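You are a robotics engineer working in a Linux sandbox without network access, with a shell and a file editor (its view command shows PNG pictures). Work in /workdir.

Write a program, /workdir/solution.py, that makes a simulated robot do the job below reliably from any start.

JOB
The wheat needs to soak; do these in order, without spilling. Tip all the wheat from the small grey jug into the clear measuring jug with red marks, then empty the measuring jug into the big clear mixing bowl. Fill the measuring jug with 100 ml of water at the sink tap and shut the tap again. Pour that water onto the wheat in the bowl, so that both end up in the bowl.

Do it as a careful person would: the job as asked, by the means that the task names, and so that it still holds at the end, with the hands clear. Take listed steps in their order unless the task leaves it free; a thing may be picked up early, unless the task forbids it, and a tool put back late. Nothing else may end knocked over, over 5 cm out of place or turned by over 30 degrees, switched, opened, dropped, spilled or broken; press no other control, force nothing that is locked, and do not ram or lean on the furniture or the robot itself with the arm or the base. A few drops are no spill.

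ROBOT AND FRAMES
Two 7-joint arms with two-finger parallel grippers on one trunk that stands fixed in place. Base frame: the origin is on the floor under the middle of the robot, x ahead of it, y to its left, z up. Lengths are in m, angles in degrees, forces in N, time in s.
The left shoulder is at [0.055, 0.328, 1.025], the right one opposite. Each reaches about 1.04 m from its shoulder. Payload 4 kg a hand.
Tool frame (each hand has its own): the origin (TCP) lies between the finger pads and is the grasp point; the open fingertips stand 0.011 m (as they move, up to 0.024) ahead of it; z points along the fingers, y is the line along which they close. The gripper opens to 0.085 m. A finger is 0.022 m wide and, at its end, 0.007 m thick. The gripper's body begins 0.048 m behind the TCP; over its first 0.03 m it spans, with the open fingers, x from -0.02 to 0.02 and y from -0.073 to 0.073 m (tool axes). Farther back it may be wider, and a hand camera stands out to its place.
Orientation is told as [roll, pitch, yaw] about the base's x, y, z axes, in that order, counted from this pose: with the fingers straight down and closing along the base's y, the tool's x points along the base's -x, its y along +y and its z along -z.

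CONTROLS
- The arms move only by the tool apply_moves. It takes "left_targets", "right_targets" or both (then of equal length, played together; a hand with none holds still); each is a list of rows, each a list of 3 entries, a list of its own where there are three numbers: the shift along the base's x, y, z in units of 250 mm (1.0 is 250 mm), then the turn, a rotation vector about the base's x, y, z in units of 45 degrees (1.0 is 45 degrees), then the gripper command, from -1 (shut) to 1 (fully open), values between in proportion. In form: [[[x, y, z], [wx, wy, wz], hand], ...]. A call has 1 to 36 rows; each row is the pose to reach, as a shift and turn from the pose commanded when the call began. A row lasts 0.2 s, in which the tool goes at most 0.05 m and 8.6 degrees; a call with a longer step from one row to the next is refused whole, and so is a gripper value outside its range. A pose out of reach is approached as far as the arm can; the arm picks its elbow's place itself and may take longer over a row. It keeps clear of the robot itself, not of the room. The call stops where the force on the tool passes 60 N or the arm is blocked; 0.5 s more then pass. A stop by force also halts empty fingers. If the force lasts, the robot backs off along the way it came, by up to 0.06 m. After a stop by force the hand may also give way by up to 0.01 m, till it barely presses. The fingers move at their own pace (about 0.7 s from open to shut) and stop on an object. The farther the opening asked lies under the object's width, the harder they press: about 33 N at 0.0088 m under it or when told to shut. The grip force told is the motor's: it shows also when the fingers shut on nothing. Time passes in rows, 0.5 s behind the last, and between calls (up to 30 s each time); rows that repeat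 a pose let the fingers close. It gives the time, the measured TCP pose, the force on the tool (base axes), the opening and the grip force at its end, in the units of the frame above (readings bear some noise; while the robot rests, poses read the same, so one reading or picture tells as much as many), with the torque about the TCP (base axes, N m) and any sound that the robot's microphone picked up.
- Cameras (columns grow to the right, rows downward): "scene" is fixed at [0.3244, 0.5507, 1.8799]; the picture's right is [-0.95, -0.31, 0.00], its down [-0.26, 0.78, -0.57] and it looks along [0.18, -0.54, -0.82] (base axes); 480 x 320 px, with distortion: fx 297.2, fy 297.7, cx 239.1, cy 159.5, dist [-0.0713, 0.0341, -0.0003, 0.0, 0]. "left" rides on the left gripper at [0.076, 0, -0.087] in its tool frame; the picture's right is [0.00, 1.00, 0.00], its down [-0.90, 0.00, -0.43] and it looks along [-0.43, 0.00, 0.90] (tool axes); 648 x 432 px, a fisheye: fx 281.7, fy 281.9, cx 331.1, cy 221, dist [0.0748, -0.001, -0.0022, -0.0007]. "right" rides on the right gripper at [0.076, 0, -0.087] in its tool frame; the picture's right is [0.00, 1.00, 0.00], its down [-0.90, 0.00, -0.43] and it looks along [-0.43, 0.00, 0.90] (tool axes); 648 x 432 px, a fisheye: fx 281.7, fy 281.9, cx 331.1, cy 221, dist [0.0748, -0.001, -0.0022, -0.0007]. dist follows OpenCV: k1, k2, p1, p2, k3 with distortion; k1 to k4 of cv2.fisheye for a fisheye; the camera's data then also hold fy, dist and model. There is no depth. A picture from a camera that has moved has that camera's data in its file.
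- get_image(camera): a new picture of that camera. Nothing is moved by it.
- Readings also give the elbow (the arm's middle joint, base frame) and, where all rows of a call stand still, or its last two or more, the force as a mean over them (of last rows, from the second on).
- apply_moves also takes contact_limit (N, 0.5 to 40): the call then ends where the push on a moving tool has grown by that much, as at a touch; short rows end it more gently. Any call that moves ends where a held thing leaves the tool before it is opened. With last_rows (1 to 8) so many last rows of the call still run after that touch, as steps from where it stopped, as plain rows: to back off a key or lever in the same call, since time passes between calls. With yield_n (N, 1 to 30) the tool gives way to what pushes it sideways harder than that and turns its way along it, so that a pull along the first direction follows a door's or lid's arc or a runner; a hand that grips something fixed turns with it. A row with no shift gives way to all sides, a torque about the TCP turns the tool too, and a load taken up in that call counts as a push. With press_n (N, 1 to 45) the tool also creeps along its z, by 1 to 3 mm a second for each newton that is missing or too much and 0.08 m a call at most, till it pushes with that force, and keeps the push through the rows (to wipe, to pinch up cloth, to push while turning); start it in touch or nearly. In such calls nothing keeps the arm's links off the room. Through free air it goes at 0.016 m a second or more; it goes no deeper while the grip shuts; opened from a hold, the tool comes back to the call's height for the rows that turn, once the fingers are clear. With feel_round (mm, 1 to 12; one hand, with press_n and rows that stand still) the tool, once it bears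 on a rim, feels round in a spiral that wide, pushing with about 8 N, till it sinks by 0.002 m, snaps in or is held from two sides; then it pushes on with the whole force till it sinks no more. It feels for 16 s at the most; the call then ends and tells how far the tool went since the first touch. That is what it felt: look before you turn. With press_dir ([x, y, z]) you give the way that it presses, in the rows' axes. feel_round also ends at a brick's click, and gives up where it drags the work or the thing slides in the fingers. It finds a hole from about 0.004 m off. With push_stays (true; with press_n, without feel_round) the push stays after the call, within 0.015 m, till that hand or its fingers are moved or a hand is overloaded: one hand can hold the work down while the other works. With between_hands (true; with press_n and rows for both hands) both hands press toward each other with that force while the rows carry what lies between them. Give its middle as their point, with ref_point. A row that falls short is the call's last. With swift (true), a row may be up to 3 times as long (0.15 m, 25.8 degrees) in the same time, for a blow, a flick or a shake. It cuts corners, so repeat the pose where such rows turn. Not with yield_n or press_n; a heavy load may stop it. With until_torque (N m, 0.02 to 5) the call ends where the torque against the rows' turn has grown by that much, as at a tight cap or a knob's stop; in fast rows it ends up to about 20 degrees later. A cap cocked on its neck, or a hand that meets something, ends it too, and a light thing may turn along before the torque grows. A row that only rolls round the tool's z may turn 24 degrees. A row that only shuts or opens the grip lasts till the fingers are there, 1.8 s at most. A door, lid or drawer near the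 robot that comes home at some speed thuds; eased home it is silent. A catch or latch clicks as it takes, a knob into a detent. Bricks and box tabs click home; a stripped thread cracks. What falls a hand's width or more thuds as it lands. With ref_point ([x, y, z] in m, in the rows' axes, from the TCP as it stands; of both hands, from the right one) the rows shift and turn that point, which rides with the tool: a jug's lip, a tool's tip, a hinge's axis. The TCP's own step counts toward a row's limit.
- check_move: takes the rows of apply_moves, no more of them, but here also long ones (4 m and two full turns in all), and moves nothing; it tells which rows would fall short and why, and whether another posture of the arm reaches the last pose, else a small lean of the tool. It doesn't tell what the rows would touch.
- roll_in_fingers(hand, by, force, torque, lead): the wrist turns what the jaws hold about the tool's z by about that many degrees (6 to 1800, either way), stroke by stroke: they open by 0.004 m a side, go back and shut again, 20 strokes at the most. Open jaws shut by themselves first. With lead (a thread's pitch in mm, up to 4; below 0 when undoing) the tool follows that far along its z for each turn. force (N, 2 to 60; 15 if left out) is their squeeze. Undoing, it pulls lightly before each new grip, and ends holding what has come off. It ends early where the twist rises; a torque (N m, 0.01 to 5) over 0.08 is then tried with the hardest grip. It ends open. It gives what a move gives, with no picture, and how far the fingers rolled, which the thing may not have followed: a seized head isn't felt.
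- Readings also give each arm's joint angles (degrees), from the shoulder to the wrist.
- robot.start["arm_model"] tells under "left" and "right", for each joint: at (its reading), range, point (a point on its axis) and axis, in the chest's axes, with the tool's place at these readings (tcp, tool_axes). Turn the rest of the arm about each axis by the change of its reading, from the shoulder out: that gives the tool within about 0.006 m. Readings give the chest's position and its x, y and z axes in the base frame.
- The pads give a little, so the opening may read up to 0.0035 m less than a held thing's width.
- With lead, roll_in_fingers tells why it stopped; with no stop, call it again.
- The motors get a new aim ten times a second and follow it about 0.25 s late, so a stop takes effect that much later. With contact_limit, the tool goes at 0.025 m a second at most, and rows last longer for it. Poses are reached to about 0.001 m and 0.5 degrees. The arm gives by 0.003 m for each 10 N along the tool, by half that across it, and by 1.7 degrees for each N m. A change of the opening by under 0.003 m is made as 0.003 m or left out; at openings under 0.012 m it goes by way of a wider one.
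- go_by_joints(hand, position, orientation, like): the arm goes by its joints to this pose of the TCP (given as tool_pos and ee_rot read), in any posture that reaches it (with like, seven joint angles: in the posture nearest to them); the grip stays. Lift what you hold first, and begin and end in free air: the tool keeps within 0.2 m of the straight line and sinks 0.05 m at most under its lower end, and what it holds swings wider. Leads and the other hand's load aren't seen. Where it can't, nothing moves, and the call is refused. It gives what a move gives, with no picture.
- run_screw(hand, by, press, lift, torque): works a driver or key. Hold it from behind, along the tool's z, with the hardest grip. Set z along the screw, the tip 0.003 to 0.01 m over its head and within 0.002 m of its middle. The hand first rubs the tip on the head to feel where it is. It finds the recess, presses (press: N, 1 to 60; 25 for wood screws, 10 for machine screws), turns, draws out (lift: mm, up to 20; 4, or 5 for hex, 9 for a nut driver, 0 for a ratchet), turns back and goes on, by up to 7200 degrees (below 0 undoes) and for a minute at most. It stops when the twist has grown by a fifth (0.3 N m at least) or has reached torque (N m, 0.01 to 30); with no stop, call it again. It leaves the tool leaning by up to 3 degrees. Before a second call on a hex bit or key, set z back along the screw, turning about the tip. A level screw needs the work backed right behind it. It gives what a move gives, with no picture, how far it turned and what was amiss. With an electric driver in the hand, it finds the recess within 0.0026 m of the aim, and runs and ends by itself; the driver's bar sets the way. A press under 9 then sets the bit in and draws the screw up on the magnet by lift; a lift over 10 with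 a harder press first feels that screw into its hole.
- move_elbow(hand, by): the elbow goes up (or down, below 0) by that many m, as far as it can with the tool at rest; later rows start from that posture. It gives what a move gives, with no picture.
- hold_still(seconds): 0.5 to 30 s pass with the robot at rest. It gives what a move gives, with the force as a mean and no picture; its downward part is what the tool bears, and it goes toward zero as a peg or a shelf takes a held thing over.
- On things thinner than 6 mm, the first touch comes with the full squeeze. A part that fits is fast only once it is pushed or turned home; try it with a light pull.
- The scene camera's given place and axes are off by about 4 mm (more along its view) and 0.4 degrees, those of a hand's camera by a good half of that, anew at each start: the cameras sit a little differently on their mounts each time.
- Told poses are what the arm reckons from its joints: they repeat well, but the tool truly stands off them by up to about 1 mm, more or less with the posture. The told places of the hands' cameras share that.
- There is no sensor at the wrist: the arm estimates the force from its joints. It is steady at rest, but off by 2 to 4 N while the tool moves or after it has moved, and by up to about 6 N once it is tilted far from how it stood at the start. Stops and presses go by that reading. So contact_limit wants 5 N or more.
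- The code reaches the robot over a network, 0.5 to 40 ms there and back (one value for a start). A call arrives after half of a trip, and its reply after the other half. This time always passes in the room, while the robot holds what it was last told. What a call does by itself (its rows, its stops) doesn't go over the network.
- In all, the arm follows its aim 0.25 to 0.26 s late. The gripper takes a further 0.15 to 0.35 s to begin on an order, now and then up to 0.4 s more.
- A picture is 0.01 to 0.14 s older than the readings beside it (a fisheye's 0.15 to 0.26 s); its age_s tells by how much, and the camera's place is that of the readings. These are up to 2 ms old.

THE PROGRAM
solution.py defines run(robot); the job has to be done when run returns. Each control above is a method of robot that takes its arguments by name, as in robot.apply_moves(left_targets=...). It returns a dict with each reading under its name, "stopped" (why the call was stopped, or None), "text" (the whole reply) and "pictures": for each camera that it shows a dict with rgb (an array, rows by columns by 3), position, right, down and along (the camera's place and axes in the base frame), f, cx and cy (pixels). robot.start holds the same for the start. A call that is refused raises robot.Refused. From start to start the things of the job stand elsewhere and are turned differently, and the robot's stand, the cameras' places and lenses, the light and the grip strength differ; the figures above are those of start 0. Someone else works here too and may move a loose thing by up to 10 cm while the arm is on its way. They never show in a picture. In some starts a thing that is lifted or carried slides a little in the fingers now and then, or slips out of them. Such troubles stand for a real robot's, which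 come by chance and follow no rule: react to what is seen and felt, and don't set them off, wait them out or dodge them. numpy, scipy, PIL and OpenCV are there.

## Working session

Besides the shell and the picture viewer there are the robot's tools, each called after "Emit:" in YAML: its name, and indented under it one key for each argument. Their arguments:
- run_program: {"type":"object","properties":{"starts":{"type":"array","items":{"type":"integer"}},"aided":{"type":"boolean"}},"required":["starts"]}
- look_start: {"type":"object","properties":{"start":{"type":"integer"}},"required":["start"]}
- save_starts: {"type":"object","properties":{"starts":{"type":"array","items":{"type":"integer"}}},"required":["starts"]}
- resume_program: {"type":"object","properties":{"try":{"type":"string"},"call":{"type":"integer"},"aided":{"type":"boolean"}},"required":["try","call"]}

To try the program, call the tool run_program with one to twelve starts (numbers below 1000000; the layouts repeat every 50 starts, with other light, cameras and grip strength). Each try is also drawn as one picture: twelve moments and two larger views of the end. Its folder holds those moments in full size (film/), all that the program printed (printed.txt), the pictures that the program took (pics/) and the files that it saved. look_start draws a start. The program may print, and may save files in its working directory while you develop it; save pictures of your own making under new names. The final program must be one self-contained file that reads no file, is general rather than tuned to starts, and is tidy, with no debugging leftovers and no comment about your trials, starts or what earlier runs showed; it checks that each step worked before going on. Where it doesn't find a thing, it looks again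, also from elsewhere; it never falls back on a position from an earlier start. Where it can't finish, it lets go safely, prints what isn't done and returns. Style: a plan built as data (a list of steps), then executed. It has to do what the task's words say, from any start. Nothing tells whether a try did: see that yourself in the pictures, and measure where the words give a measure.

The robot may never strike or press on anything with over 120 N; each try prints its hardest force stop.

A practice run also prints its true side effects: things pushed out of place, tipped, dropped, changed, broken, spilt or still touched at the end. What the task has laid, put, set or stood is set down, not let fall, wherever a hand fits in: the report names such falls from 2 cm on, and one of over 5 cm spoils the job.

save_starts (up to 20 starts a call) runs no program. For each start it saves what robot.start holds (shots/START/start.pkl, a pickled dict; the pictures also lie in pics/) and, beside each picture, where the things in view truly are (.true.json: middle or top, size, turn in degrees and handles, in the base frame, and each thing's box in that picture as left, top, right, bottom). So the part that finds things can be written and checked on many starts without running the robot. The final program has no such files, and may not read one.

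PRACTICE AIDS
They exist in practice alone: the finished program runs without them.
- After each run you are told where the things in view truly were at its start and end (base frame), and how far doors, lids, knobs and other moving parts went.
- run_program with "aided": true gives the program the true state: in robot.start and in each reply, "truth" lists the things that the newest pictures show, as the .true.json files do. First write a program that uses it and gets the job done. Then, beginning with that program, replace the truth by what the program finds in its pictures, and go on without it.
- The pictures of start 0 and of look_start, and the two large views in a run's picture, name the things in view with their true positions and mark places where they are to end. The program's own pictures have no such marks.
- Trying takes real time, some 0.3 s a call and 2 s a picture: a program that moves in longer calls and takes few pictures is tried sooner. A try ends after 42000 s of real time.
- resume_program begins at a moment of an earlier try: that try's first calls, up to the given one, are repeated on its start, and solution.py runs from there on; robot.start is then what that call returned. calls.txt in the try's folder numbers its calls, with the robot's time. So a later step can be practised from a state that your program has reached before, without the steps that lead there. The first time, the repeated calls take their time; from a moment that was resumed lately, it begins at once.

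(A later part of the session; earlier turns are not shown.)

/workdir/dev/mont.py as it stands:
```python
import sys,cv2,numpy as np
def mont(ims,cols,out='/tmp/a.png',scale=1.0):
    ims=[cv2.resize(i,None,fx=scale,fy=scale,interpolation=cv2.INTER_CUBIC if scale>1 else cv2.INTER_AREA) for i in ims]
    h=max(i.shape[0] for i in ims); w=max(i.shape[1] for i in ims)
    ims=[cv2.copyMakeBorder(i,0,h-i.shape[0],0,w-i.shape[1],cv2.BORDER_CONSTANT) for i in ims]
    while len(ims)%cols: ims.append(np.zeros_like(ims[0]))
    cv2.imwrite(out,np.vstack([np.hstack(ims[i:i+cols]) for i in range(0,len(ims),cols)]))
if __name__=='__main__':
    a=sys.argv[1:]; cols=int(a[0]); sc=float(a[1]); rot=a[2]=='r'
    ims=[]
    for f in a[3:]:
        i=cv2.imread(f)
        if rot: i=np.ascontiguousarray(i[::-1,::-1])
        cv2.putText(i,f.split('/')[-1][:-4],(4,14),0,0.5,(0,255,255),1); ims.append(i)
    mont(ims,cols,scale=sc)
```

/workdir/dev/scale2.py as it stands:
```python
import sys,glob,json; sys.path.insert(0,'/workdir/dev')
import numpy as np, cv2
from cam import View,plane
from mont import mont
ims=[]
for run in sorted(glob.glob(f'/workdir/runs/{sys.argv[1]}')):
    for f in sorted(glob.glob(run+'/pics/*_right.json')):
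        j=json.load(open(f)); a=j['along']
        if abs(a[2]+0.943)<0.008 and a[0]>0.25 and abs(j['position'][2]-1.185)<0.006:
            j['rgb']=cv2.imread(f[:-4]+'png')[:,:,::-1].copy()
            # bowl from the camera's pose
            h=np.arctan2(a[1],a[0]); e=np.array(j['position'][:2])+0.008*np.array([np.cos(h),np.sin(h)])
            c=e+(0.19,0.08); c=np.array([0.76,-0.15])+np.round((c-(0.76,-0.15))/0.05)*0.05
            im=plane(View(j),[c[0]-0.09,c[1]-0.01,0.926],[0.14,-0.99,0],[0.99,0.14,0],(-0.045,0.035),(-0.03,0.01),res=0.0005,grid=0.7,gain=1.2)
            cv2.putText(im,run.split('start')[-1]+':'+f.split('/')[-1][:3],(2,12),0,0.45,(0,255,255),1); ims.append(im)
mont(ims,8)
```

View /tmp/a.png

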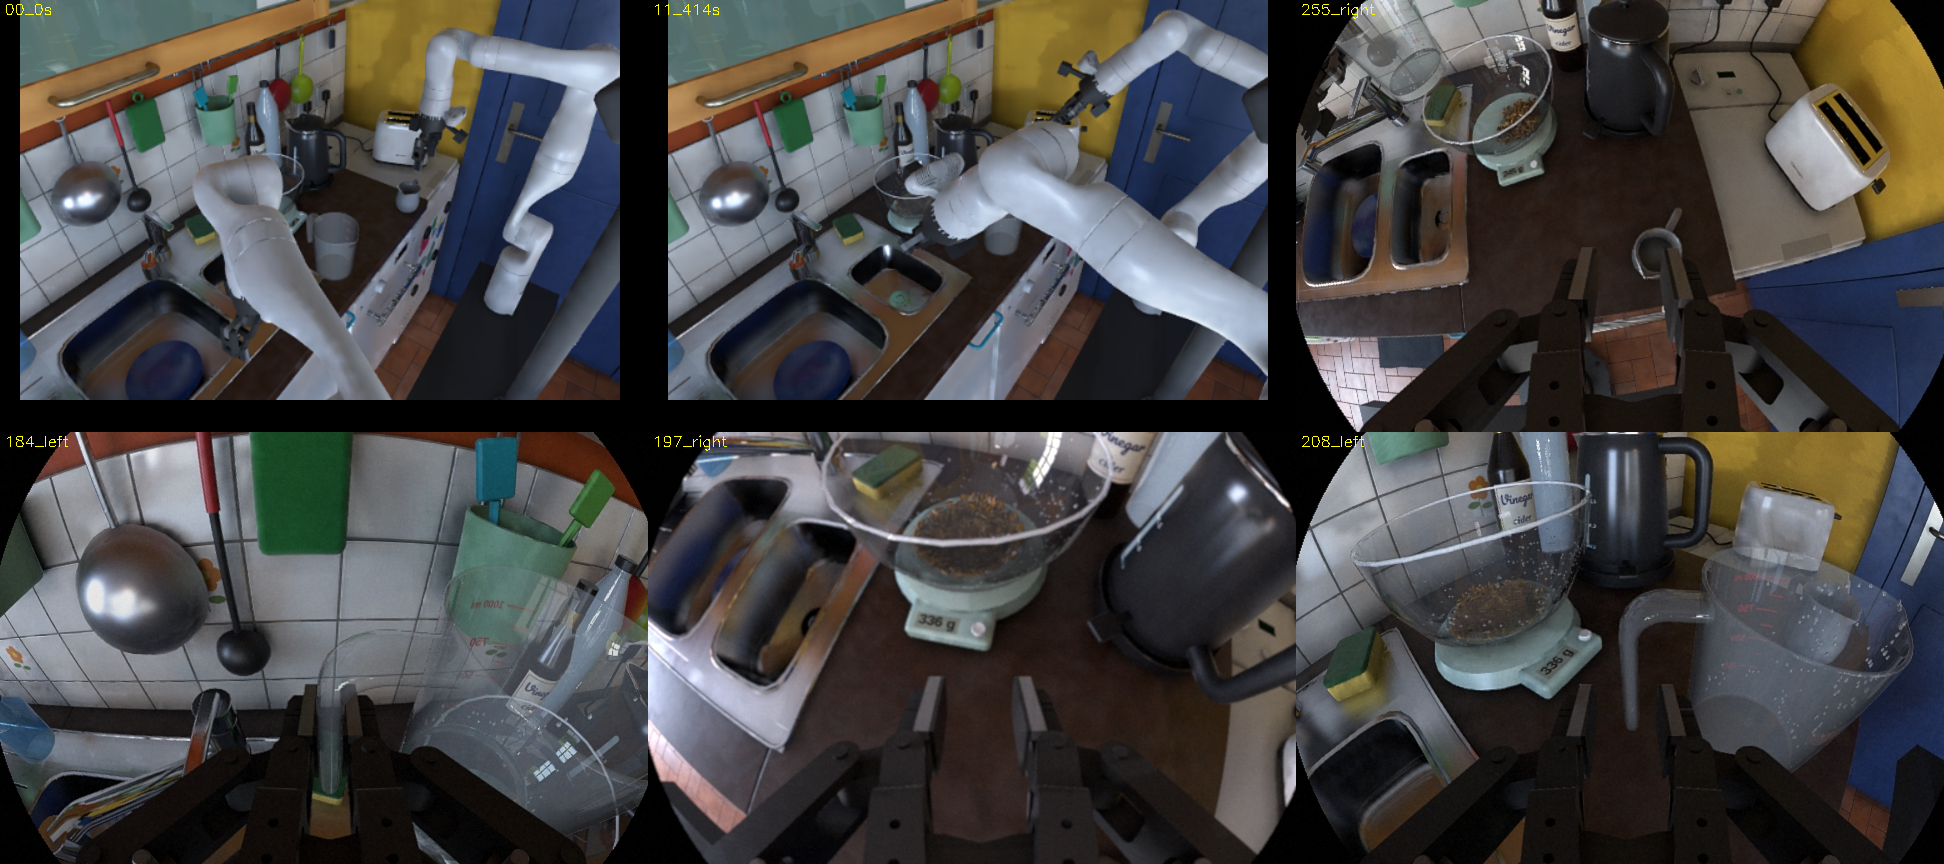

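Emit:
run_program:
  starts: [277,279,289,290,342,303,306,321,328,336]

```text
start 277: the program ran to its end; ended at 373 s after 163 calls; force stops 0; side effects: none; picture: runs/032_start277/film.png
truly, at the start (base frame, m): wheat cup middle [0.427, -0.387, 0.941], turned -45.0 degrees; measuring jug middle [0.47, -0.218, 0.975], turned 6.0 degrees; weighing bowl middle [0.71, -0.15, 0.996], turned -90.0 degrees; kettle switch middle [0.654, -0.311, 0.941], turned to 0.0 degrees (shut 0.0, open 14.0); tare button middle [0.614, -0.195, 0.926], slid to -0.0 (shut 0.0, open 0.003); kettle lid middle [0.729, -0.392, 1.118], turned to -0.0 degrees (shut 0.0, open 82.0); kettle middle [0.702, -0.398, 1.017], turned -165.0 degrees; dishwasher start button middle [0.332, -0.45, 0.771], slid to -0.0 (shut 0.0, open 0.002); dishwasher program dial middle [0.323, -0.2, 0.777], turned to 0.0 degrees (shut 0.0, open 240.0); kettle base middle [0.732, -0.39, 0.914], turned -165.0 degrees; dishwasher power button middle [0.332, -0.1, 0.771], slid to -0.0 (shut 0.0, open 0.002); kitchen scale middle [0.699, -0.152, 0.917], turned -82.0 degrees; kitchen tap spout middle [0.775, 0.205, 1.009], turned to -0.0 degrees (shut -15.0, open 55.0); lunch plate middle [0.63, 0.36, 0.768], turned -111.0 degrees
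truly, at the end (base frame, m): wheat cup middle [0.433, -0.394, 0.941], turned -38.0 degrees; measuring jug middle [0.451, -0.194, 0.975], turned 37.0 degrees; weighing bowl middle [0.71, -0.15, 0.996], turned -90.0 degrees; kettle lid middle [0.729, -0.392, 1.118], turned to -0.0 degrees (shut 0.0, open 82.0); kettle switch middle [0.654, -0.311, 0.941], turned to 0.0 degrees (shut 0.0, open 14.0); postcard middle [0.585, -0.135, 1.6], turned -90.0 degrees; right lower cupboard flap middle [0.589, 0.303, 1.636], turned to 0.0 degrees (shut 0.0, open 85.0); tare button middle [0.614, -0.195, 0.926], slid to -0.0 (shut 0.0, open 0.003)
truly, parts that move: kettle switch turns from 0 (shut) to 14 (open) degrees: 0 at the start, 0 to 0 on the way, 0 at the end; tare button slides from 0 (shut) to 3 (open) mm: -0 at the start, -0 to -0 on the way, -0 at the end; kettle lid turns from 0 (shut) to 82 (open) degrees: -0 at the start, -0 to -0 on the way, -0 at the end; dishwasher start button slides from 0 (shut) to 2 (open) mm: -0 at the start, -0 to -0 on the way, -0 at the end; dishwasher program dial turns from 0 (shut) to 240 (open) degrees: 0 at the start, 0 to 0 on the way, 0 at the end; dishwasher power button slides from 0 (shut) to 2 (open) mm: -0 at the start, -0 to -0 on the way, -0 at the end; kitchen tap spout turns from -15 (shut) to 55 (open) degrees: -0 at the start, -0.2 to 0.1 on the way, 0.1 at the end; right lower cupboard flap turns from 0 (shut) to 85 (open) degrees: 0 at the start, 0 to 0 on the way, 0 at the end
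done: find the sink
done: find the bowl and the jugs
done: stand the jugs ready
done: tip the wheat into the measuring jug
done: empty the measuring jug into the bowl
done: draw the water and shut the tap
done: pour the water onto the wheat
done: put the jugs down and take the hands away

start 279: the program ran to its end; ended at 412 s after 179 calls; force stops 0; side effects: none; picture: runs/032_start279/film.png
truly, at the start (base frame, m): wheat cup middle [0.469, -0.402, 0.941], turned 14.0 degrees; measuring jug middle [0.456, -0.24, 0.975], turned -159.0 degrees; weighing bowl middle [0.76, -0.2, 0.996], turned -90.0 degrees; dishwasher program dial middle [0.373, -0.25, 0.777], turned to 0.0 degrees (shut 0.0, open 240.0); tare button middle [0.664, -0.245, 0.926], slid to -0.0 (shut 0.0, open 0.003); kettle switch middle [0.704, -0.361, 0.941], turned to 0.0 degrees (shut 0.0, open 14.0); dishwasher start button middle [0.382, -0.5, 0.771], slid to -0.0 (shut 0.0, open 0.002); dishwasher power button middle [0.382, -0.15, 0.771], slid to -0.0 (shut 0.0, open 0.002); kettle lid middle [0.779, -0.442, 1.118], turned to -0.0 degrees (shut 0.0, open 82.0); kettle middle [0.752, -0.448, 1.017], turned -165.0 degrees
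truly, at the end (base frame, m): wheat cup middle [0.483, -0.441, 0.941], turned -47.0 degrees; measuring jug middle [0.499, -0.242, 0.975], turned 41.0 degrees; weighing bowl middle [0.76, -0.2, 0.996], turned -90.0 degrees; kettle lid middle [0.779, -0.442, 1.118], turned to -0.0 degrees (shut 0.0, open 82.0); postcard middle [0.635, -0.185, 1.6], turned -90.0 degrees; kettle switch middle [0.704, -0.361, 0.941], turned to 0.0 degrees (shut 0.0, open 14.0); right lower cupboard flap middle [0.639, 0.253, 1.636], turned to 0.0 degrees (shut 0.0, open 85.0); tare button middle [0.664, -0.245, 0.926], slid to -0.0 (shut 0.0, open 0.003)
truly, parts that move: dishwasher program dial turns from 0 (shut) to 240 (open) degrees: 0 at the start, 0 to 0 on the way, 0 at the end; tare button slides from 0 (shut) to 3 (open) mm: -0 at the start, -0 to -0 on the way, -0 at the end; kettle switch turns from 0 (shut) to 14 (open) degrees: 0 at the start, 0 to 0 on the way, 0 at the end; dishwasher start button slides from 0 (shut) to 2 (open) mm: -0 at the start, -0 to -0 on the way, -0 at the end; dishwasher power button slides from 0 (shut) to 2 (open) mm: -0 at the start, -0 to -0 on the way, -0 at the end; kettle lid turns from 0 (shut) to 82 (open) degrees: -0 at the start, -0 to -0 on the way, -0 at the end; right lower cupboard flap turns from 0 (shut) to 85 (open) degrees: 0 at the start, 0 to 0 on the way, 0 at the end; washer lid turns from 0 (shut) to 95 (open) degrees: -0 at the start, -0 to -0 on the way, -0 at the end
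done: find the sink
done: find the bowl and the jugs
done: stand the jugs ready
done: tip the wheat into the measuring jug
done: empty the measuring jug into the bowl
done: draw the water and shut the tap
done: pour the water onto the wheat
done: put the jugs down and take the hands away

start 289: the program ran to its end; ended at 400 s after 177 calls; force stops 0; side effects: none; picture: runs/032_start289/film.png
truly, at the start (base frame, m): wheat cup middle [0.511, -0.265, 0.941], turned -97.0 degrees; measuring jug middle [0.491, -0.052, 0.975], turned 34.0 degrees; weighing bowl middle [0.76, -0.1, 0.996], turned -90.0 degrees; dishwasher start button middle [0.382, -0.4, 0.771], slid to -0.0 (shut 0.0, open 0.002); kettle switch middle [0.704, -0.261, 0.941], turned to 0.0 degrees (shut 0.0, open 14.0); dishwasher program dial middle [0.373, -0.15, 0.777], turned to 0.0 degrees (shut 0.0, open 240.0); tare button middle [0.664, -0.145, 0.926], slid to -0.0 (shut 0.0, open 0.003); kettle lid middle [0.779, -0.342, 1.118], turned to -0.0 degrees (shut 0.0, open 82.0); kettle middle [0.752, -0.348, 1.017], turned -165.0 degrees
truly, at the end (base frame, m): wheat cup middle [0.481, -0.344, 0.941], turned -45.0 degrees; measuring jug middle [0.49, -0.14, 0.975], turned 38.0 degrees; weighing bowl middle [0.76, -0.1, 0.996], turned -90.0 degrees; kettle lid middle [0.779, -0.342, 1.118], turned to -0.0 degrees (shut 0.0, open 82.0); kettle switch middle [0.704, -0.261, 0.941], turned to 0.0 degrees (shut 0.0, open 14.0); postcard middle [0.635, -0.085, 1.6], turned -90.0 degrees; right lower cupboard flap middle [0.639, 0.353, 1.636], turned to 0.0 degrees (shut 0.0, open 85.0); tare button middle [0.664, -0.145, 0.926], slid to -0.0 (shut 0.0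, open 0.003)
truly, parts that move: dishwasher start button slides from 0 (shut) to 2 (open) mm: -0 at the start, -0 to -0 on the way, -0 at the end; kettle switch turns from 0 (shut) to 14 (open) degrees: 0 at the start, 0 to 0 on the way, 0 at the end; dishwasher program dial turns from 0 (shut) to 240 (open) degrees: 0 at the start, 0 to 0 on the way, 0 at the end; tare button slides from 0 (shut) to 3 (open) mm: -0 at the start, -0 to -0 on the way, -0 at the end; kettle lid turns from 0 (shut) to 82 (open) degrees: -0 at the start, -0 to -0 on the way, -0 at the end; right lower cupboard flap turns from 0 (shut) to 85 (open) degrees: 0 at the start, 0 to 0 on the way, 0 at the end; washer lid turns from 0 (shut) to 95 (open) degrees: -0 at the start, -0 to -0 on the way, -0 at the end; kitchen tap spout turns from -15 (shut) to 55 (open) degrees: -0 at the start, -0.2 to 0.1 on the way, 0.1 at the end
done: find the sink
done: find the bowl and the jugs
done: stand the jugs ready
done: tip the wheat into the measuring jug
done: empty the measuring jug into the bowl
done: draw the water and shut the tap
done: pour the water onto the wheat
done: put the jugs down and take the hands away

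start 290: the program ran to its end; ended at 417 s after 182 calls; force stops 0; side effects: none; picture: runs/032_start290/film.png
truly, at the start (base frame, m): wheat cup middle [0.408, -0.403, 0.941], turned -86.0 degrees; measuring jug middle [0.432, -0.158, 0.975], turned 143.0 degrees; weighing bowl middle [0.71, -0.15, 0.996], turned -90.0 degrees; kettle switch middle [0.654, -0.311, 0.941], turned to 0.0 degrees (shut 0.0, open 14.0); tare button middle [0.614, -0.195, 0.926], slid to -0.0 (shut 0.0, open 0.003); kettle lid middle [0.729, -0.392, 1.118], turned to -0.0 degrees (shut 0.0, open 82.0); kettle middle [0.702, -0.398, 1.017], turned -165.0 degrees; dishwasher start button middle [0.332, -0.45, 0.771], slid to -0.0 (shut 0.0, open 0.002); dishwasher program dial middle [0.323, -0.2, 0.777], turned to 0.0 degrees (shut 0.0, open 240.0); kettle base middle [0.732, -0.39, 0.914], turned -165.0 degrees; dishwasher power button middle [0.332, -0.1, 0.771], slid to -0.0 (shut 0.0, open 0.002); kitchen scale middle [0.699, -0.152, 0.917], turned -82.0 degrees; kitchen tap spout middle [0.775, 0.205, 1.009], turned to -0.0 degrees (shut -15.0, open 55.0); lunch plate middle [0.63, 0.36, 0.768], turned -111.0 degrees
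truly, at the end (base frame, m): wheat cup middle [0.432, -0.393, 0.941], turned -41.0 degrees; measuring jug middle [0.437, -0.188, 0.975], turned 40.0 degrees; weighing bowl middle [0.71, -0.15, 0.996], turned -90.0 degrees; kettle lid middle [0.729, -0.392, 1.118], turned to -0.0 degrees (shut 0.0, open 82.0); kettle switch middle [0.654, -0.311, 0.941], turned to 0.0 degrees (shut 0.0, open 14.0); postcard middle [0.585, -0.135, 1.6], turned -90.0 degrees; right lower cupboard flap middle [0.589, 0.303, 1.636], turned to 0.0 degrees (shut 0.0, open 85.0); tare button middle [0.614, -0.195, 0.926], slid to -0.0 (shut 0.0, open 0.003)
truly, parts that move: kettle switch turns from 0 (shut) to 14 (open) degrees: 0 at the start, 0 to 0 on the way, 0 at the end; tare button slides from 0 (shut) to 3 (open) mm: -0 at the start, -0 to -0 on the way, -0 at the end; kettle lid turns from 0 (shut) to 82 (open) degrees: -0 at the start, -0 to -0 on the way, -0 at the end; dishwasher start button slides from 0 (shut) to 2 (open) mm: -0 at the start, -0 to -0 on the way, -0 at the end; dishwasher program dial turns from 0 (shut) to 240 (open) degrees: 0 at the start, 0 to 0 on the way, 0 at the end; dishwasher power button slides from 0 (shut) to 2 (open) mm: -0 at the start, -0 to -0 on the way, -0 at the end; kitchen tap spout turns from -15 (shut) to 55 (open) degrees: -0 at the start, -0.4 to -0 on the way, -0.2 at the end; right lower cupboard flap turns from 0 (shut) to 85 (open) degrees: 0 at the start, 0 to 0 on the way, 0 at the end
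done: find the sink
done: find the bowl and the jugs
done: stand the jugs ready
done: tip the wheat into the measuring jug
done: empty the measuring jug into the bowl
done: draw the water and shut the tap
done: pour the water onto the wheat
done: put the jugs down and take the hands away

start 342: the program ran to its end; ended at 456 s after 212 calls; force stops 0; side effects: none; picture: runs/032_start342/film.png
truly, at the start (base frame, m): wheat cup middle [0.435, -0.377, 0.941], turned -33.0 degrees; measuring jug middle [0.45, -0.223, 0.975], turned -170.0 degrees; weighing bowl middle [0.76, -0.2, 0.996], turned -90.0 degrees; dishwasher program dial middle [0.373, -0.25, 0.777], turned to 0.0 degrees (shut 0.0, open 240.0); tare button middle [0.664, -0.245, 0.926], slid to -0.0 (shut 0.0, open 0.003); kettle switch middle [0.704, -0.361, 0.941], turned to 0.0 degrees (shut 0.0, open 14.0); dishwasher start button middle [0.382, -0.5, 0.771], slid to -0.0 (shut 0.0, open 0.002); dishwasher power button middle [0.382, -0.15, 0.771], slid to -0.0 (shut 0.0, open 0.002); kettle lid middle [0.779, -0.442, 1.118], turned to -0.0 degrees (shut 0.0, open 82.0); kettle middle [0.752, -0.448, 1.017], turned -165.0 degrees
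truly, at the end (base frame, m): wheat cup middle [0.48, -0.442, 0.941], turned -47.0 degrees; measuring jug middle [0.495, -0.242, 0.975], turned 38.0 degrees; weighing bowl middle [0.76, -0.2, 0.996], turned -90.0 degrees; kettle lid middle [0.779, -0.442, 1.118], turned to -0.0 degrees (shut 0.0, open 82.0); kettle switch middle [0.704, -0.361, 0.941], turned to 0.0 degrees (shut 0.0, open 14.0); postcard middle [0.635, -0.185, 1.6], turned -90.0 degrees; right lower cupboard flap middle [0.639, 0.253, 1.636], turned to 0.0 degrees (shut 0.0, open 85.0); tare button middle [0.664, -0.245, 0.926], slid to -0.0 (shut 0.0, open 0.003)
truly, parts that move: dishwasher program dial turns from 0 (shut) to 240 (open) degrees: 0 at the start, 0 to 0 on the way, 0 at the end; tare button slides from 0 (shut) to 3 (open) mm: -0 at the start, -0 to -0 on the way, -0 at the end; kettle switch turns from 0 (shut) to 14 (open) degrees: 0 at the start, 0 to 0 on the way, 0 at the end; dishwasher start button slides from 0 (shut) to 2 (open) mm: -0 at the start, -0 to -0 on the way, -0 at the end; dishwasher power button slides from 0 (shut) to 2 (open) mm: -0 at the start, -0 to -0 on the way, -0 at the end; kettle lid turns from 0 (shut) to 82 (open) degrees: -0 at the start, -0 to -0 on the way, -0 at the end; right lower cupboard flap turns from 0 (shut) to 85 (open) degrees: 0 at the start, 0 to 0 on the way, 0 at the end; washer lid turns from 0 (shut) to 95 (open) degrees: -0 at the start, -0 to -0 on the way, -0 at the end
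done: find the sink
done: find the bowl and the jugs
done: stand the jugs ready
done: tip the wheat into the measuring jug
done: empty the measuring jug into the bowl
done: draw the water and shut the tap
done: pour the water onto the wheat
done: put the jugs down and take the hands away

start 303: the program ran to its end; ended at 416 s after 184 calls; force stops 0; side effects: none; picture: runs/032_start303/film.png
truly, at the start (base frame, m): wheat cup middle [0.55, -0.386, 0.941], turned 106.0 degrees; measuring jug middle [0.544, -0.047, 0.975], turned 105.0 degrees; weighing bowl middle [0.86, -0.1, 0.996], turned -90.0 degrees; dishwasher start button middle [0.482, -0.4, 0.771], slid to -0.0 (shut 0.0, open 0.002); dishwasher program dial middle [0.473, -0.15, 0.777], turned to 0.0 degrees (shut 0.0, open 240.0)
truly, at the end (base frame, m): wheat cup middle [0.575, -0.342, 0.941], turned -44.0 degrees; measuring jug middle [0.596, -0.138, 0.975], turned 34.0 degrees; weighing bowl middle [0.86, -0.1, 0.996], turned -90.0 degrees; kettle lid middle [0.879, -0.342, 1.118], turned to -0.0 degrees (shut 0.0, open 82.0); kettle switch middle [0.804, -0.261, 0.941], turned to 0.0 degrees (shut 0.0, open 14.0); right lower cupboard flap middle [0.739, 0.353, 1.636], turned to 0.0 degrees (shut 0.0, open 85.0); tare button middle [0.764, -0.145, 0.926], slid to -0.0 (shut 0.0, open 0.003)
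truly, parts that move: dishwasher start button slides from 0 (shut) to 2 (open) mm: -0 at the start, -0 to -0 on the way, -0 at the end; dishwasher program dial turns from 0 (shut) to 240 (open) degrees: 0 at the start, 0 to 0 on the way, 0 at the end; kettle lid turns from 0 (shut) to 82 (open) degrees: -0 at the start, -0 to -0 on the way, -0 at the end; kettle switch turns from 0 (shut) to 14 (open) degrees: 0 at the start, 0 to 0 on the way, 0 at the end; tare button slides from 0 (shut) to 3 (open) mm: -0 at the start, -0 to -0 on the way, -0 at the end; right lower cupboard flap turns from 0 (shut) to 85 (open) degrees: 0 at the start, 0 to 0 on the way, 0 at the end; toaster lever slides from 0 (shut) to 70 (open) mm: -0 at the start, -0 to -0 on the way, -0 at the end; washer lid turns from 0 (shut) to 95 (open) degrees: -0 at the start, -0 to -0 on the way, -0 at the end
done: find the sink
done: find the bowl and the jugs
done: stand the jugs ready
done: tip the wheat into the measuring jug
done: empty the measuring jug into the bowl
done: draw the water and shut the tap
done: pour the water onto the wheat
done: put the jugs down and take the hands away

start 306: the program ran to its end; ended at 409 s after 178 calls; force stops 0; side effects: none; picture: runs/032_start306/film.png
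truly, at the start (base frame, m): wheat cup middle [0.592, -0.344, 0.941], turned 49.0 degrees; measuring jug middle [0.563, -0.137, 0.975], turned -129.0 degrees; weighing bowl middle [0.86, -0.1, 0.996], turned -90.0 degrees; dishwasher start button middle [0.482, -0.4, 0.771], slid to -0.0 (shut 0.0, open 0.002); dishwasher program dial middle [0.473, -0.15, 0.777], turned to 0.0 degrees (shut 0.0, open 240.0)
truly, at the end (base frame, m): wheat cup middle [0.579, -0.345, 0.941], turned -47.0 degrees; measuring jug middle [0.597, -0.146, 0.975], turned 40.0 degrees; weighing bowl middle [0.86, -0.1, 0.996], turned -90.0 degrees; kettle lid middle [0.879, -0.342, 1.118], turned to -0.0 degrees (shut 0.0, open 82.0); kettle switch middle [0.804, -0.261, 0.941], turned to 0.0 degrees (shut 0.0, open 14.0); postcard middle [0.735, -0.085, 1.6], turned -90.0 degrees; right lower cupboard flap middle [0.739, 0.353, 1.636], turned to 0.0 degrees (shut 0.0, open 85.0); tare button middle [0.764, -0.145, 0.926], slid to -0.0 (shut 0.0, open 0.003)
truly, parts that move: dishwasher start button slides from 0 (shut) to 2 (open) mm: -0 at the start, -0 to -0 on the way, -0 at the end; dishwasher program dial turns from 0 (shut) to 240 (open) degrees: 0 at the start, 0 to 0 on the way, 0 at the end; kettle lid turns from 0 (shut) to 82 (open) degrees: -0 at the start, -0 to -0 on the way, -0 at the end; kettle switch turns from 0 (shut) to 14 (open) degrees: 0 at the start, 0 to 0 on the way, 0 at the end; tare button slides from 0 (shut) to 3 (open) mm: -0 at the start, -0 to -0 on the way, -0 at the end; right lower cupboard flap turns from 0 (shut) to 85 (open) degrees: 0 at the start, 0 to 0 on the way, 0 at the end; washer lid turns from 0 (shut) to 95 (open) degrees: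 -0 at the start, -0 to -0 on the way, -0 at the end; toaster cancel button slides from 0 (shut) to 2 (open) mm: -0 at the start, -0 to -0 on the way, -0 at the end
done: find the sink
done: find the bowl and the jugs
done: stand the jugs ready
done: tip the wheat into the measuring jug
done: empty the measuring jug into the bowl
done: draw the water and shut the tap
done: pour the water onto the wheat
done: put the jugs down and take the hands away

start 321: the program ran to its end; ended at 392 s after 174 calls; force stops 0; side effects: none; picture: runs/032_start321/film.png
truly, at the start (base frame, m): wheat cup middle [0.559, -0.353, 0.941], turned 107.0 degrees; measuring jug middle [0.568, -0.096, 0.975], turned 72.0 degrees; weighing bowl middle [0.86, -0.1, 0.996], turned -90.0 degrees; dishwasher start button middle [0.482, -0.4, 0.771], slid to -0.0 (shut 0.0, open 0.002); dishwasher program dial middle [0.473, -0.15, 0.777], turned to 0.0 degrees (shut 0.0, open 240.0)
truly, at the end (base frame, m): wheat cup middle [0.58, -0.339, 0.941], turned -47.0 degrees; measuring jug middle [0.601, -0.141, 0.975], turned 42.0 degrees; weighing bowl middle [0.86, -0.1, 0.996], turned -90.0 degrees; kettle lid middle [0.879, -0.342, 1.118], turned to -0.0 degrees (shut 0.0, open 82.0); postcard middle [0.735, -0.085, 1.6], turned -90.0 degrees; kettle switch middle [0.804, -0.261, 0.941], turned to 0.0 degrees (shut 0.0, open 14.0); right lower cupboard flap middle [0.739, 0.353, 1.636], turned to 0.0 degrees (shut 0.0, open 85.0); tare button middle [0.764, -0.145, 0.926], slid to -0.0 (shut 0.0, open 0.003)
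truly, parts that move: dishwasher start button slides from 0 (shut) to 2 (open) mm: -0 at the start, -0 to -0 on the way, -0 at the end; dishwasher program dial turns from 0 (shut) to 240 (open) degrees: 0 at the start, 0 to 0 on the way, 0 at the end; kettle lid turns from 0 (shut) to 82 (open) degrees: -0 at the start, -0 to -0 on the way, -0 at the end; kettle switch turns from 0 (shut) to 14 (open) degrees: 0 at the start, 0 to 0 on the way, 0 at the end; tare button slides from 0 (shut) to 3 (open) mm: -0 at the start, -0 to -0 on the way, -0 at the end; right lower cupboard flap turns from 0 (shut) to 85 (open) degrees: 0 at the start, 0 to 0 on the way, 0 at the end; toaster lever slides from 0 (shut) to 70 (open) mm: -0 at the start, -0 to -0 on the way, -0 at the end; washer lid turns from 0 (shut) to 95 (open) degrees: -0 at the start, -0 to -0 on the way, -0 at the end
done: find the sink
done: find the bowl and the jugs
done: stand the jugs ready
done: tip the wheat into the measuring jug
done: empty the measuring jug into the bowl
done: draw the water and shut the tap
done: pour the water onto the wheat
done: put the jugs down and take the hands away

start 328: the program ran to its end; ended at 425 s after 183 calls; force stops 0; side effects: none; picture: runs/032_start328/film.png
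truly, at the start (base frame, m): wheat cup middle [0.447, -0.354, 0.941], turned 176.0 degrees; measuring jug middle [0.476, -0.186, 0.975], turned -115.0 degrees; weighing bowl middle [0.76, -0.2, 0.996], turned -90.0 degrees; dishwasher program dial middle [0.373, -0.25, 0.777], turned to 0.0 degrees (shut 0.0, open 240.0); tare button middle [0.664, -0.245, 0.926], slid to -0.0 (shut 0.0, open 0.003); kettle switch middle [0.704, -0.361, 0.941], turned to 0.0 degrees (shut 0.0, open 14.0); dishwasher start button middle [0.382, -0.5, 0.771], slid to -0.0 (shut 0.0, open 0.002); dishwasher power button middle [0.382, -0.15, 0.771], slid to -0.0 (shut 0.0, open 0.002); kettle lid middle [0.779, -0.442, 1.118], turned to -0.0 degrees (shut 0.0, open 82.0); kettle middle [0.752, -0.448, 1.017], turned -165.0 degrees
truly, at the end (base frame, m): wheat cup middle [0.48, -0.441, 0.941], turned -38.0 degrees; measuring jug middle [0.504, -0.241, 0.975], turned 36.0 degrees; weighing bowl middle [0.76, -0.2, 0.996], turned -90.0 degrees; kettle lid middle [0.779, -0.442, 1.118], turned to -0.0 degrees (shut 0.0, open 82.0); postcard middle [0.635, -0.185, 1.6], turned -90.0 degrees; kettle switch middle [0.704, -0.361, 0.941], turned to 0.0 degrees (shut 0.0, open 14.0); right lower cupboard flap middle [0.639, 0.253, 1.636], turned to 0.0 degrees (shut 0.0, open 85.0); tare button middle [0.664, -0.245, 0.926], slid to -0.0 (shut 0.0, open 0.003)
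truly, parts that move: dishwasher program dial turns from 0 (shut) to 240 (open) degrees: 0 at the start, 0 to 0 on the way, 0 at the end; tare button slides from 0 (shut) to 3 (open) mm: -0 at the start, -0 to -0 on the way, -0 at the end; kettle switch turns from 0 (shut) to 14 (open) degrees: 0 at the start, 0 to 0 on the way, 0 at the end; dishwasher start button slides from 0 (shut) to 2 (open) mm: -0 at the start, -0 to -0 on the way, -0 at the end; dishwasher power button slides from 0 (shut) to 2 (open) mm: -0 at the start, -0 to -0 on the way, -0 at the end; kettle lid turns from 0 (shut) to 82 (open) degrees: -0 at the start, -0 to -0 on the way, -0 at the end; right lower cupboard flap turns from 0 (shut) to 85 (open) degrees: 0 at the start, 0 to 0 on the way, 0 at the end; washer lid turns from 0 (shut) to 95 (open) degrees: -0 at the start, -0 to -0 on the way, -0 at the end
done: find the sink
done: find the bowl and the jugs
done: stand the jugs ready
done: tip the wheat into the measuring jug
done: empty the measuring jug into the bowl
done: draw the water and shut the tap
done: pour the water onto the wheat
done: put the jugs down and take the hands away

start 336: the program ran to its end; ended at 387 s after 177 calls; force stops 0; side effects: none; picture: runs/032_start336/film.png
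truly, at the start (base frame, m): wheat cup middle [0.55, -0.35, 0.941], turned -81.0 degrees; measuring jug middle [0.608, -0.113, 0.975], turned -7.0 degrees; weighing bowl middle [0.86, -0.1, 0.996], turned -90.0 degrees; dishwasher start button middle [0.482, -0.4, 0.771], slid to -0.0 (shut 0.0, open 0.002); dishwasher program dial middle [0.473, -0.15, 0.777], turned to 0.0 degrees (shut 0.0, open 240.0)
truly, at the end (base frame, m): wheat cup middle [0.582, -0.341, 0.941], turned -35.0 degrees; measuring jug middle [0.598, -0.141, 0.975], turned 36.0 degrees; weighing bowl middle [0.86, -0.1, 0.996], turned -90.0 degrees; kettle lid middle [0.879, -0.342, 1.118], turned to -0.0 degrees (shut 0.0, open 82.0); postcard middle [0.735, -0.085, 1.6], turned -90.0 degrees; kettle switch middle [0.804, -0.261, 0.941], turned to 0.0 degrees (shut 0.0, open 14.0); right lower cupboard flap middle [0.739, 0.353, 1.636], turned to 0.0 degrees (shut 0.0, open 85.0); tare button middle [0.764, -0.145, 0.926], slid to -0.0 (shut 0.0, open 0.003)
truly, parts that move: dishwasher start button slides from 0 (shut) to 2 (open) mm: -0 at the start, -0 to -0 on the way, -0 at the end; dishwasher program dial turns from 0 (shut) to 240 (open) degrees: 0 at the start, 0 to 0 on the way, 0 at the end; kettle lid turns from 0 (shut) to 82 (open) degrees: -0 at the start, -0 to -0 on the way, -0 at the end; kettle switch turns from 0 (shut) to 14 (open) degrees: 0 at the start, 0 to 0 on the way, 0 at the end; tare button slides from 0 (shut) to 3 (open) mm: -0 at the start, -0 to -0 on the way, -0 at the end; right lower cupboard flap turns from 0 (shut) to 85 (open) degrees: 0 at the start, 0 to 0 on the way, 0 at the end; washer lid turns from 0 (shut) to 95 (open) degrees: -0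 at the start, -0 to -0 on the way, -0 at the end; kitchen tap spout turns from -15 (shut) to 55 (open) degrees: -0 at the start, -0.1 to 0.2 on the way, 0.1 at the end
done: find the sink
done: find the bowl and the jugs
done: stand the jugs ready
done: tip the wheat into the measuring jug
done: empty the measuring jug into the bowl
done: draw the water and shut the tap
done: pour the water onto the wheat
done: put the jugs down and take the hands away
```

```bash
cd /workdir && cmp solution.py runs/032_start336/solution.py && echo "final file is the tested one"; grep -n "pickle\|open(\|truth\|/workdir" solution.py; cat runs/032_*/printed.txt | grep . | sort | uniq -c; python dev/scale2.py '032*' && cp /tmp/a.png /tmp/scale.png; python dev/mont.py 5 0.45 n $(ls runs/032_*/film/11_*)
```

```text
final file is the tested one
     10 done: draw the water and shut the tap
     10 done: empty the measuring jug into the bowl
     10 done: find the bowl and the jugs
     10 done: find the sink
     10 done: pour the water onto the wheat
     10 done: put the jugs down and take the hands away
     10 done: stand the jugs ready
     10 done: tip the wheat into the measuring jug
```

View /tmp/scale.png

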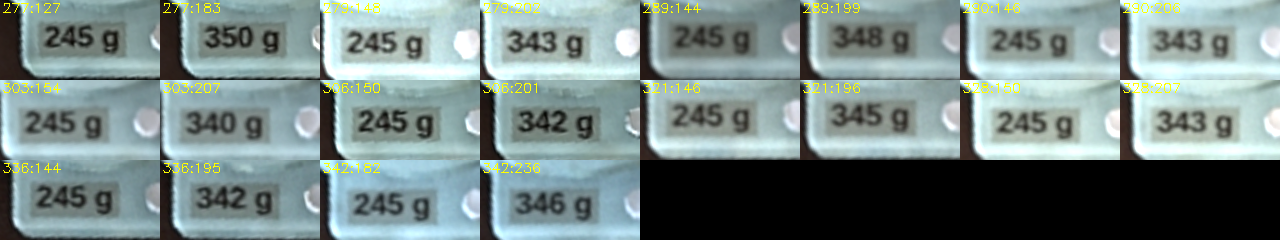

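View /tmp/a.png

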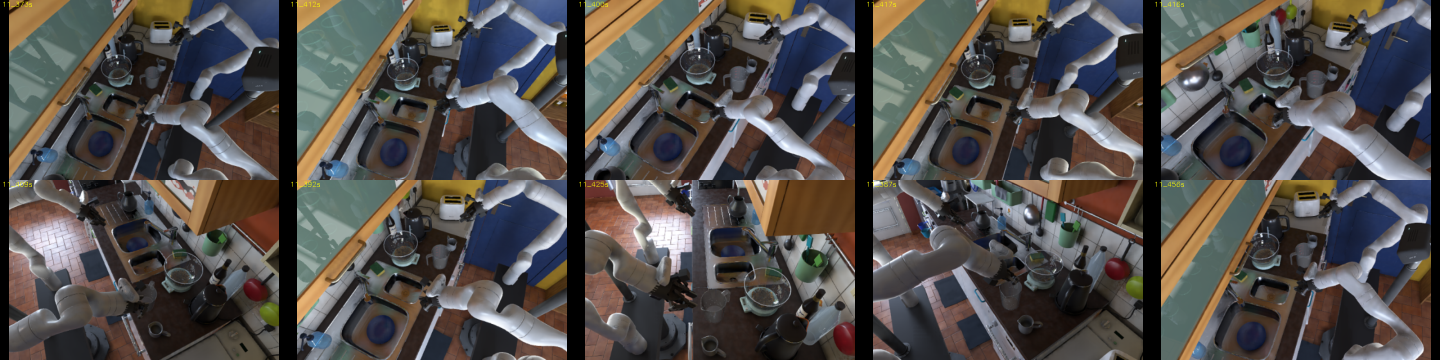

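```bash
cd /workdir && cmp solution.py dev/passed_030.txt && echo "identical to tested build" ; python3 -m py_compile solution.py && echo compiles; wc -l solution.py; grep -nE "open\(|np\.load|pickle|imwrite|imread|\.save\(|truth|aided" solution.py; echo "--- comments about trials:"; grep -niE "#.*(start [0-9]|trial|earlier run|debug|todo)" solution.py; echo "--- imports:"; grep -nE "^(import|from) " solution.py; echo "--- tail:"; tail -n 70 solution.py
```

```text
identical to tested build
compiles
1293 solution.py
--- comments about trials:
--- imports:
6:from dataclasses import dataclass
7:from itertools import permutations, product
8:from typing import Callable
10:import cv2
11:import numpy as np
12:from scipy.spatial.transform import Rotation
--- tail:
                raise Trouble("the tap's lever does not rise")
            self.water, counted = self.water + flow * (self.readings['t'] - counted), self.readings['t']
            rows = max(0, round((WATER_ML - self.water) / flow / ROW_TIME))
            if rows < 6:
                break
            gauge.read()
        self.water += flow * rows * ROW_TIME
        self.turn_lever(arm, pinch, TAP_SHUT, rows)
        if len(gauge.times) > 3 and gauge.flows.max() < 0.35 * flow:
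            self.water = before
            raise Trouble('no water runs into the jug')

    def shut_tap(self, arm, pinch, height):
        """Press the lever down till it is as low as it was, and open the fingers."""
        for further in (0.5, 2, 4):
            self.turn_lever(arm, pinch, TAP_SHUT - further)
            if arm.at[2, 3] < height + 0.0004:
                break
        self.turn_lever(arm, pinch, TAP_SHUT)
        arm.set_opening(0.03)

    # ------------------------------------------------------------ steps

    def carry_out(self, step):
        """Do a step and check it, trying afresh after trouble; tells whether it is done."""
        for attempt in range(3):
            try:
                if attempt:
                    self.tidy()
                for jug in step.holding:
                    self.take(jug)
                step.action(self, *step.arguments)
                if step.check:
                    step.check(self)
                return True
            except (Trouble, self.robot.Refused) as trouble:
                print(f'trouble ({step.what}): {trouble}')
        return False


@dataclass(frozen=True)
class Step:
    what: str
    action: Callable
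    arguments: tuple = ()
    holding: tuple = ()     # the jugs that have to be in the hands for it
    check: Callable = None  # where the action does not check itself


CLEAR_UP = Step('put the jugs down and take the hands away', Cook.tidy)
PLAN = [
    Step('find the sink', Cook.find_sink),
    Step('find the bowl and the jugs', Cook.find_things),
    Step('stand the jugs ready', Cook.arrange),
    Step('tip the wheat into the measuring jug', Cook.tip_wheat, (), (MEASURING, GREY), Cook.grey_is_empty),
    Step('empty the measuring jug into the bowl', Cook.pour, (MEASURING, 140), (MEASURING,), Cook.wheat_is_in_bowl),
    Step('draw the water and shut the tap', Cook.draw_water, (), (MEASURING,)),
    Step('pour the water onto the wheat', Cook.pour, (MEASURING, 125), (MEASURING,), Cook.water_is_in_bowl),
    CLEAR_UP,
]


def run(robot):
    cook = Cook(robot)
    for index, step in enumerate(PLAN):
        if not cook.carry_out(step):
            cleared = cook.carry_out(CLEAR_UP)
            print('not done:', '; '.join(rest.what for rest in PLAN[index:] if not (cleared and rest is CLEAR_UP)))
            return
        print('done:', step.what)
```

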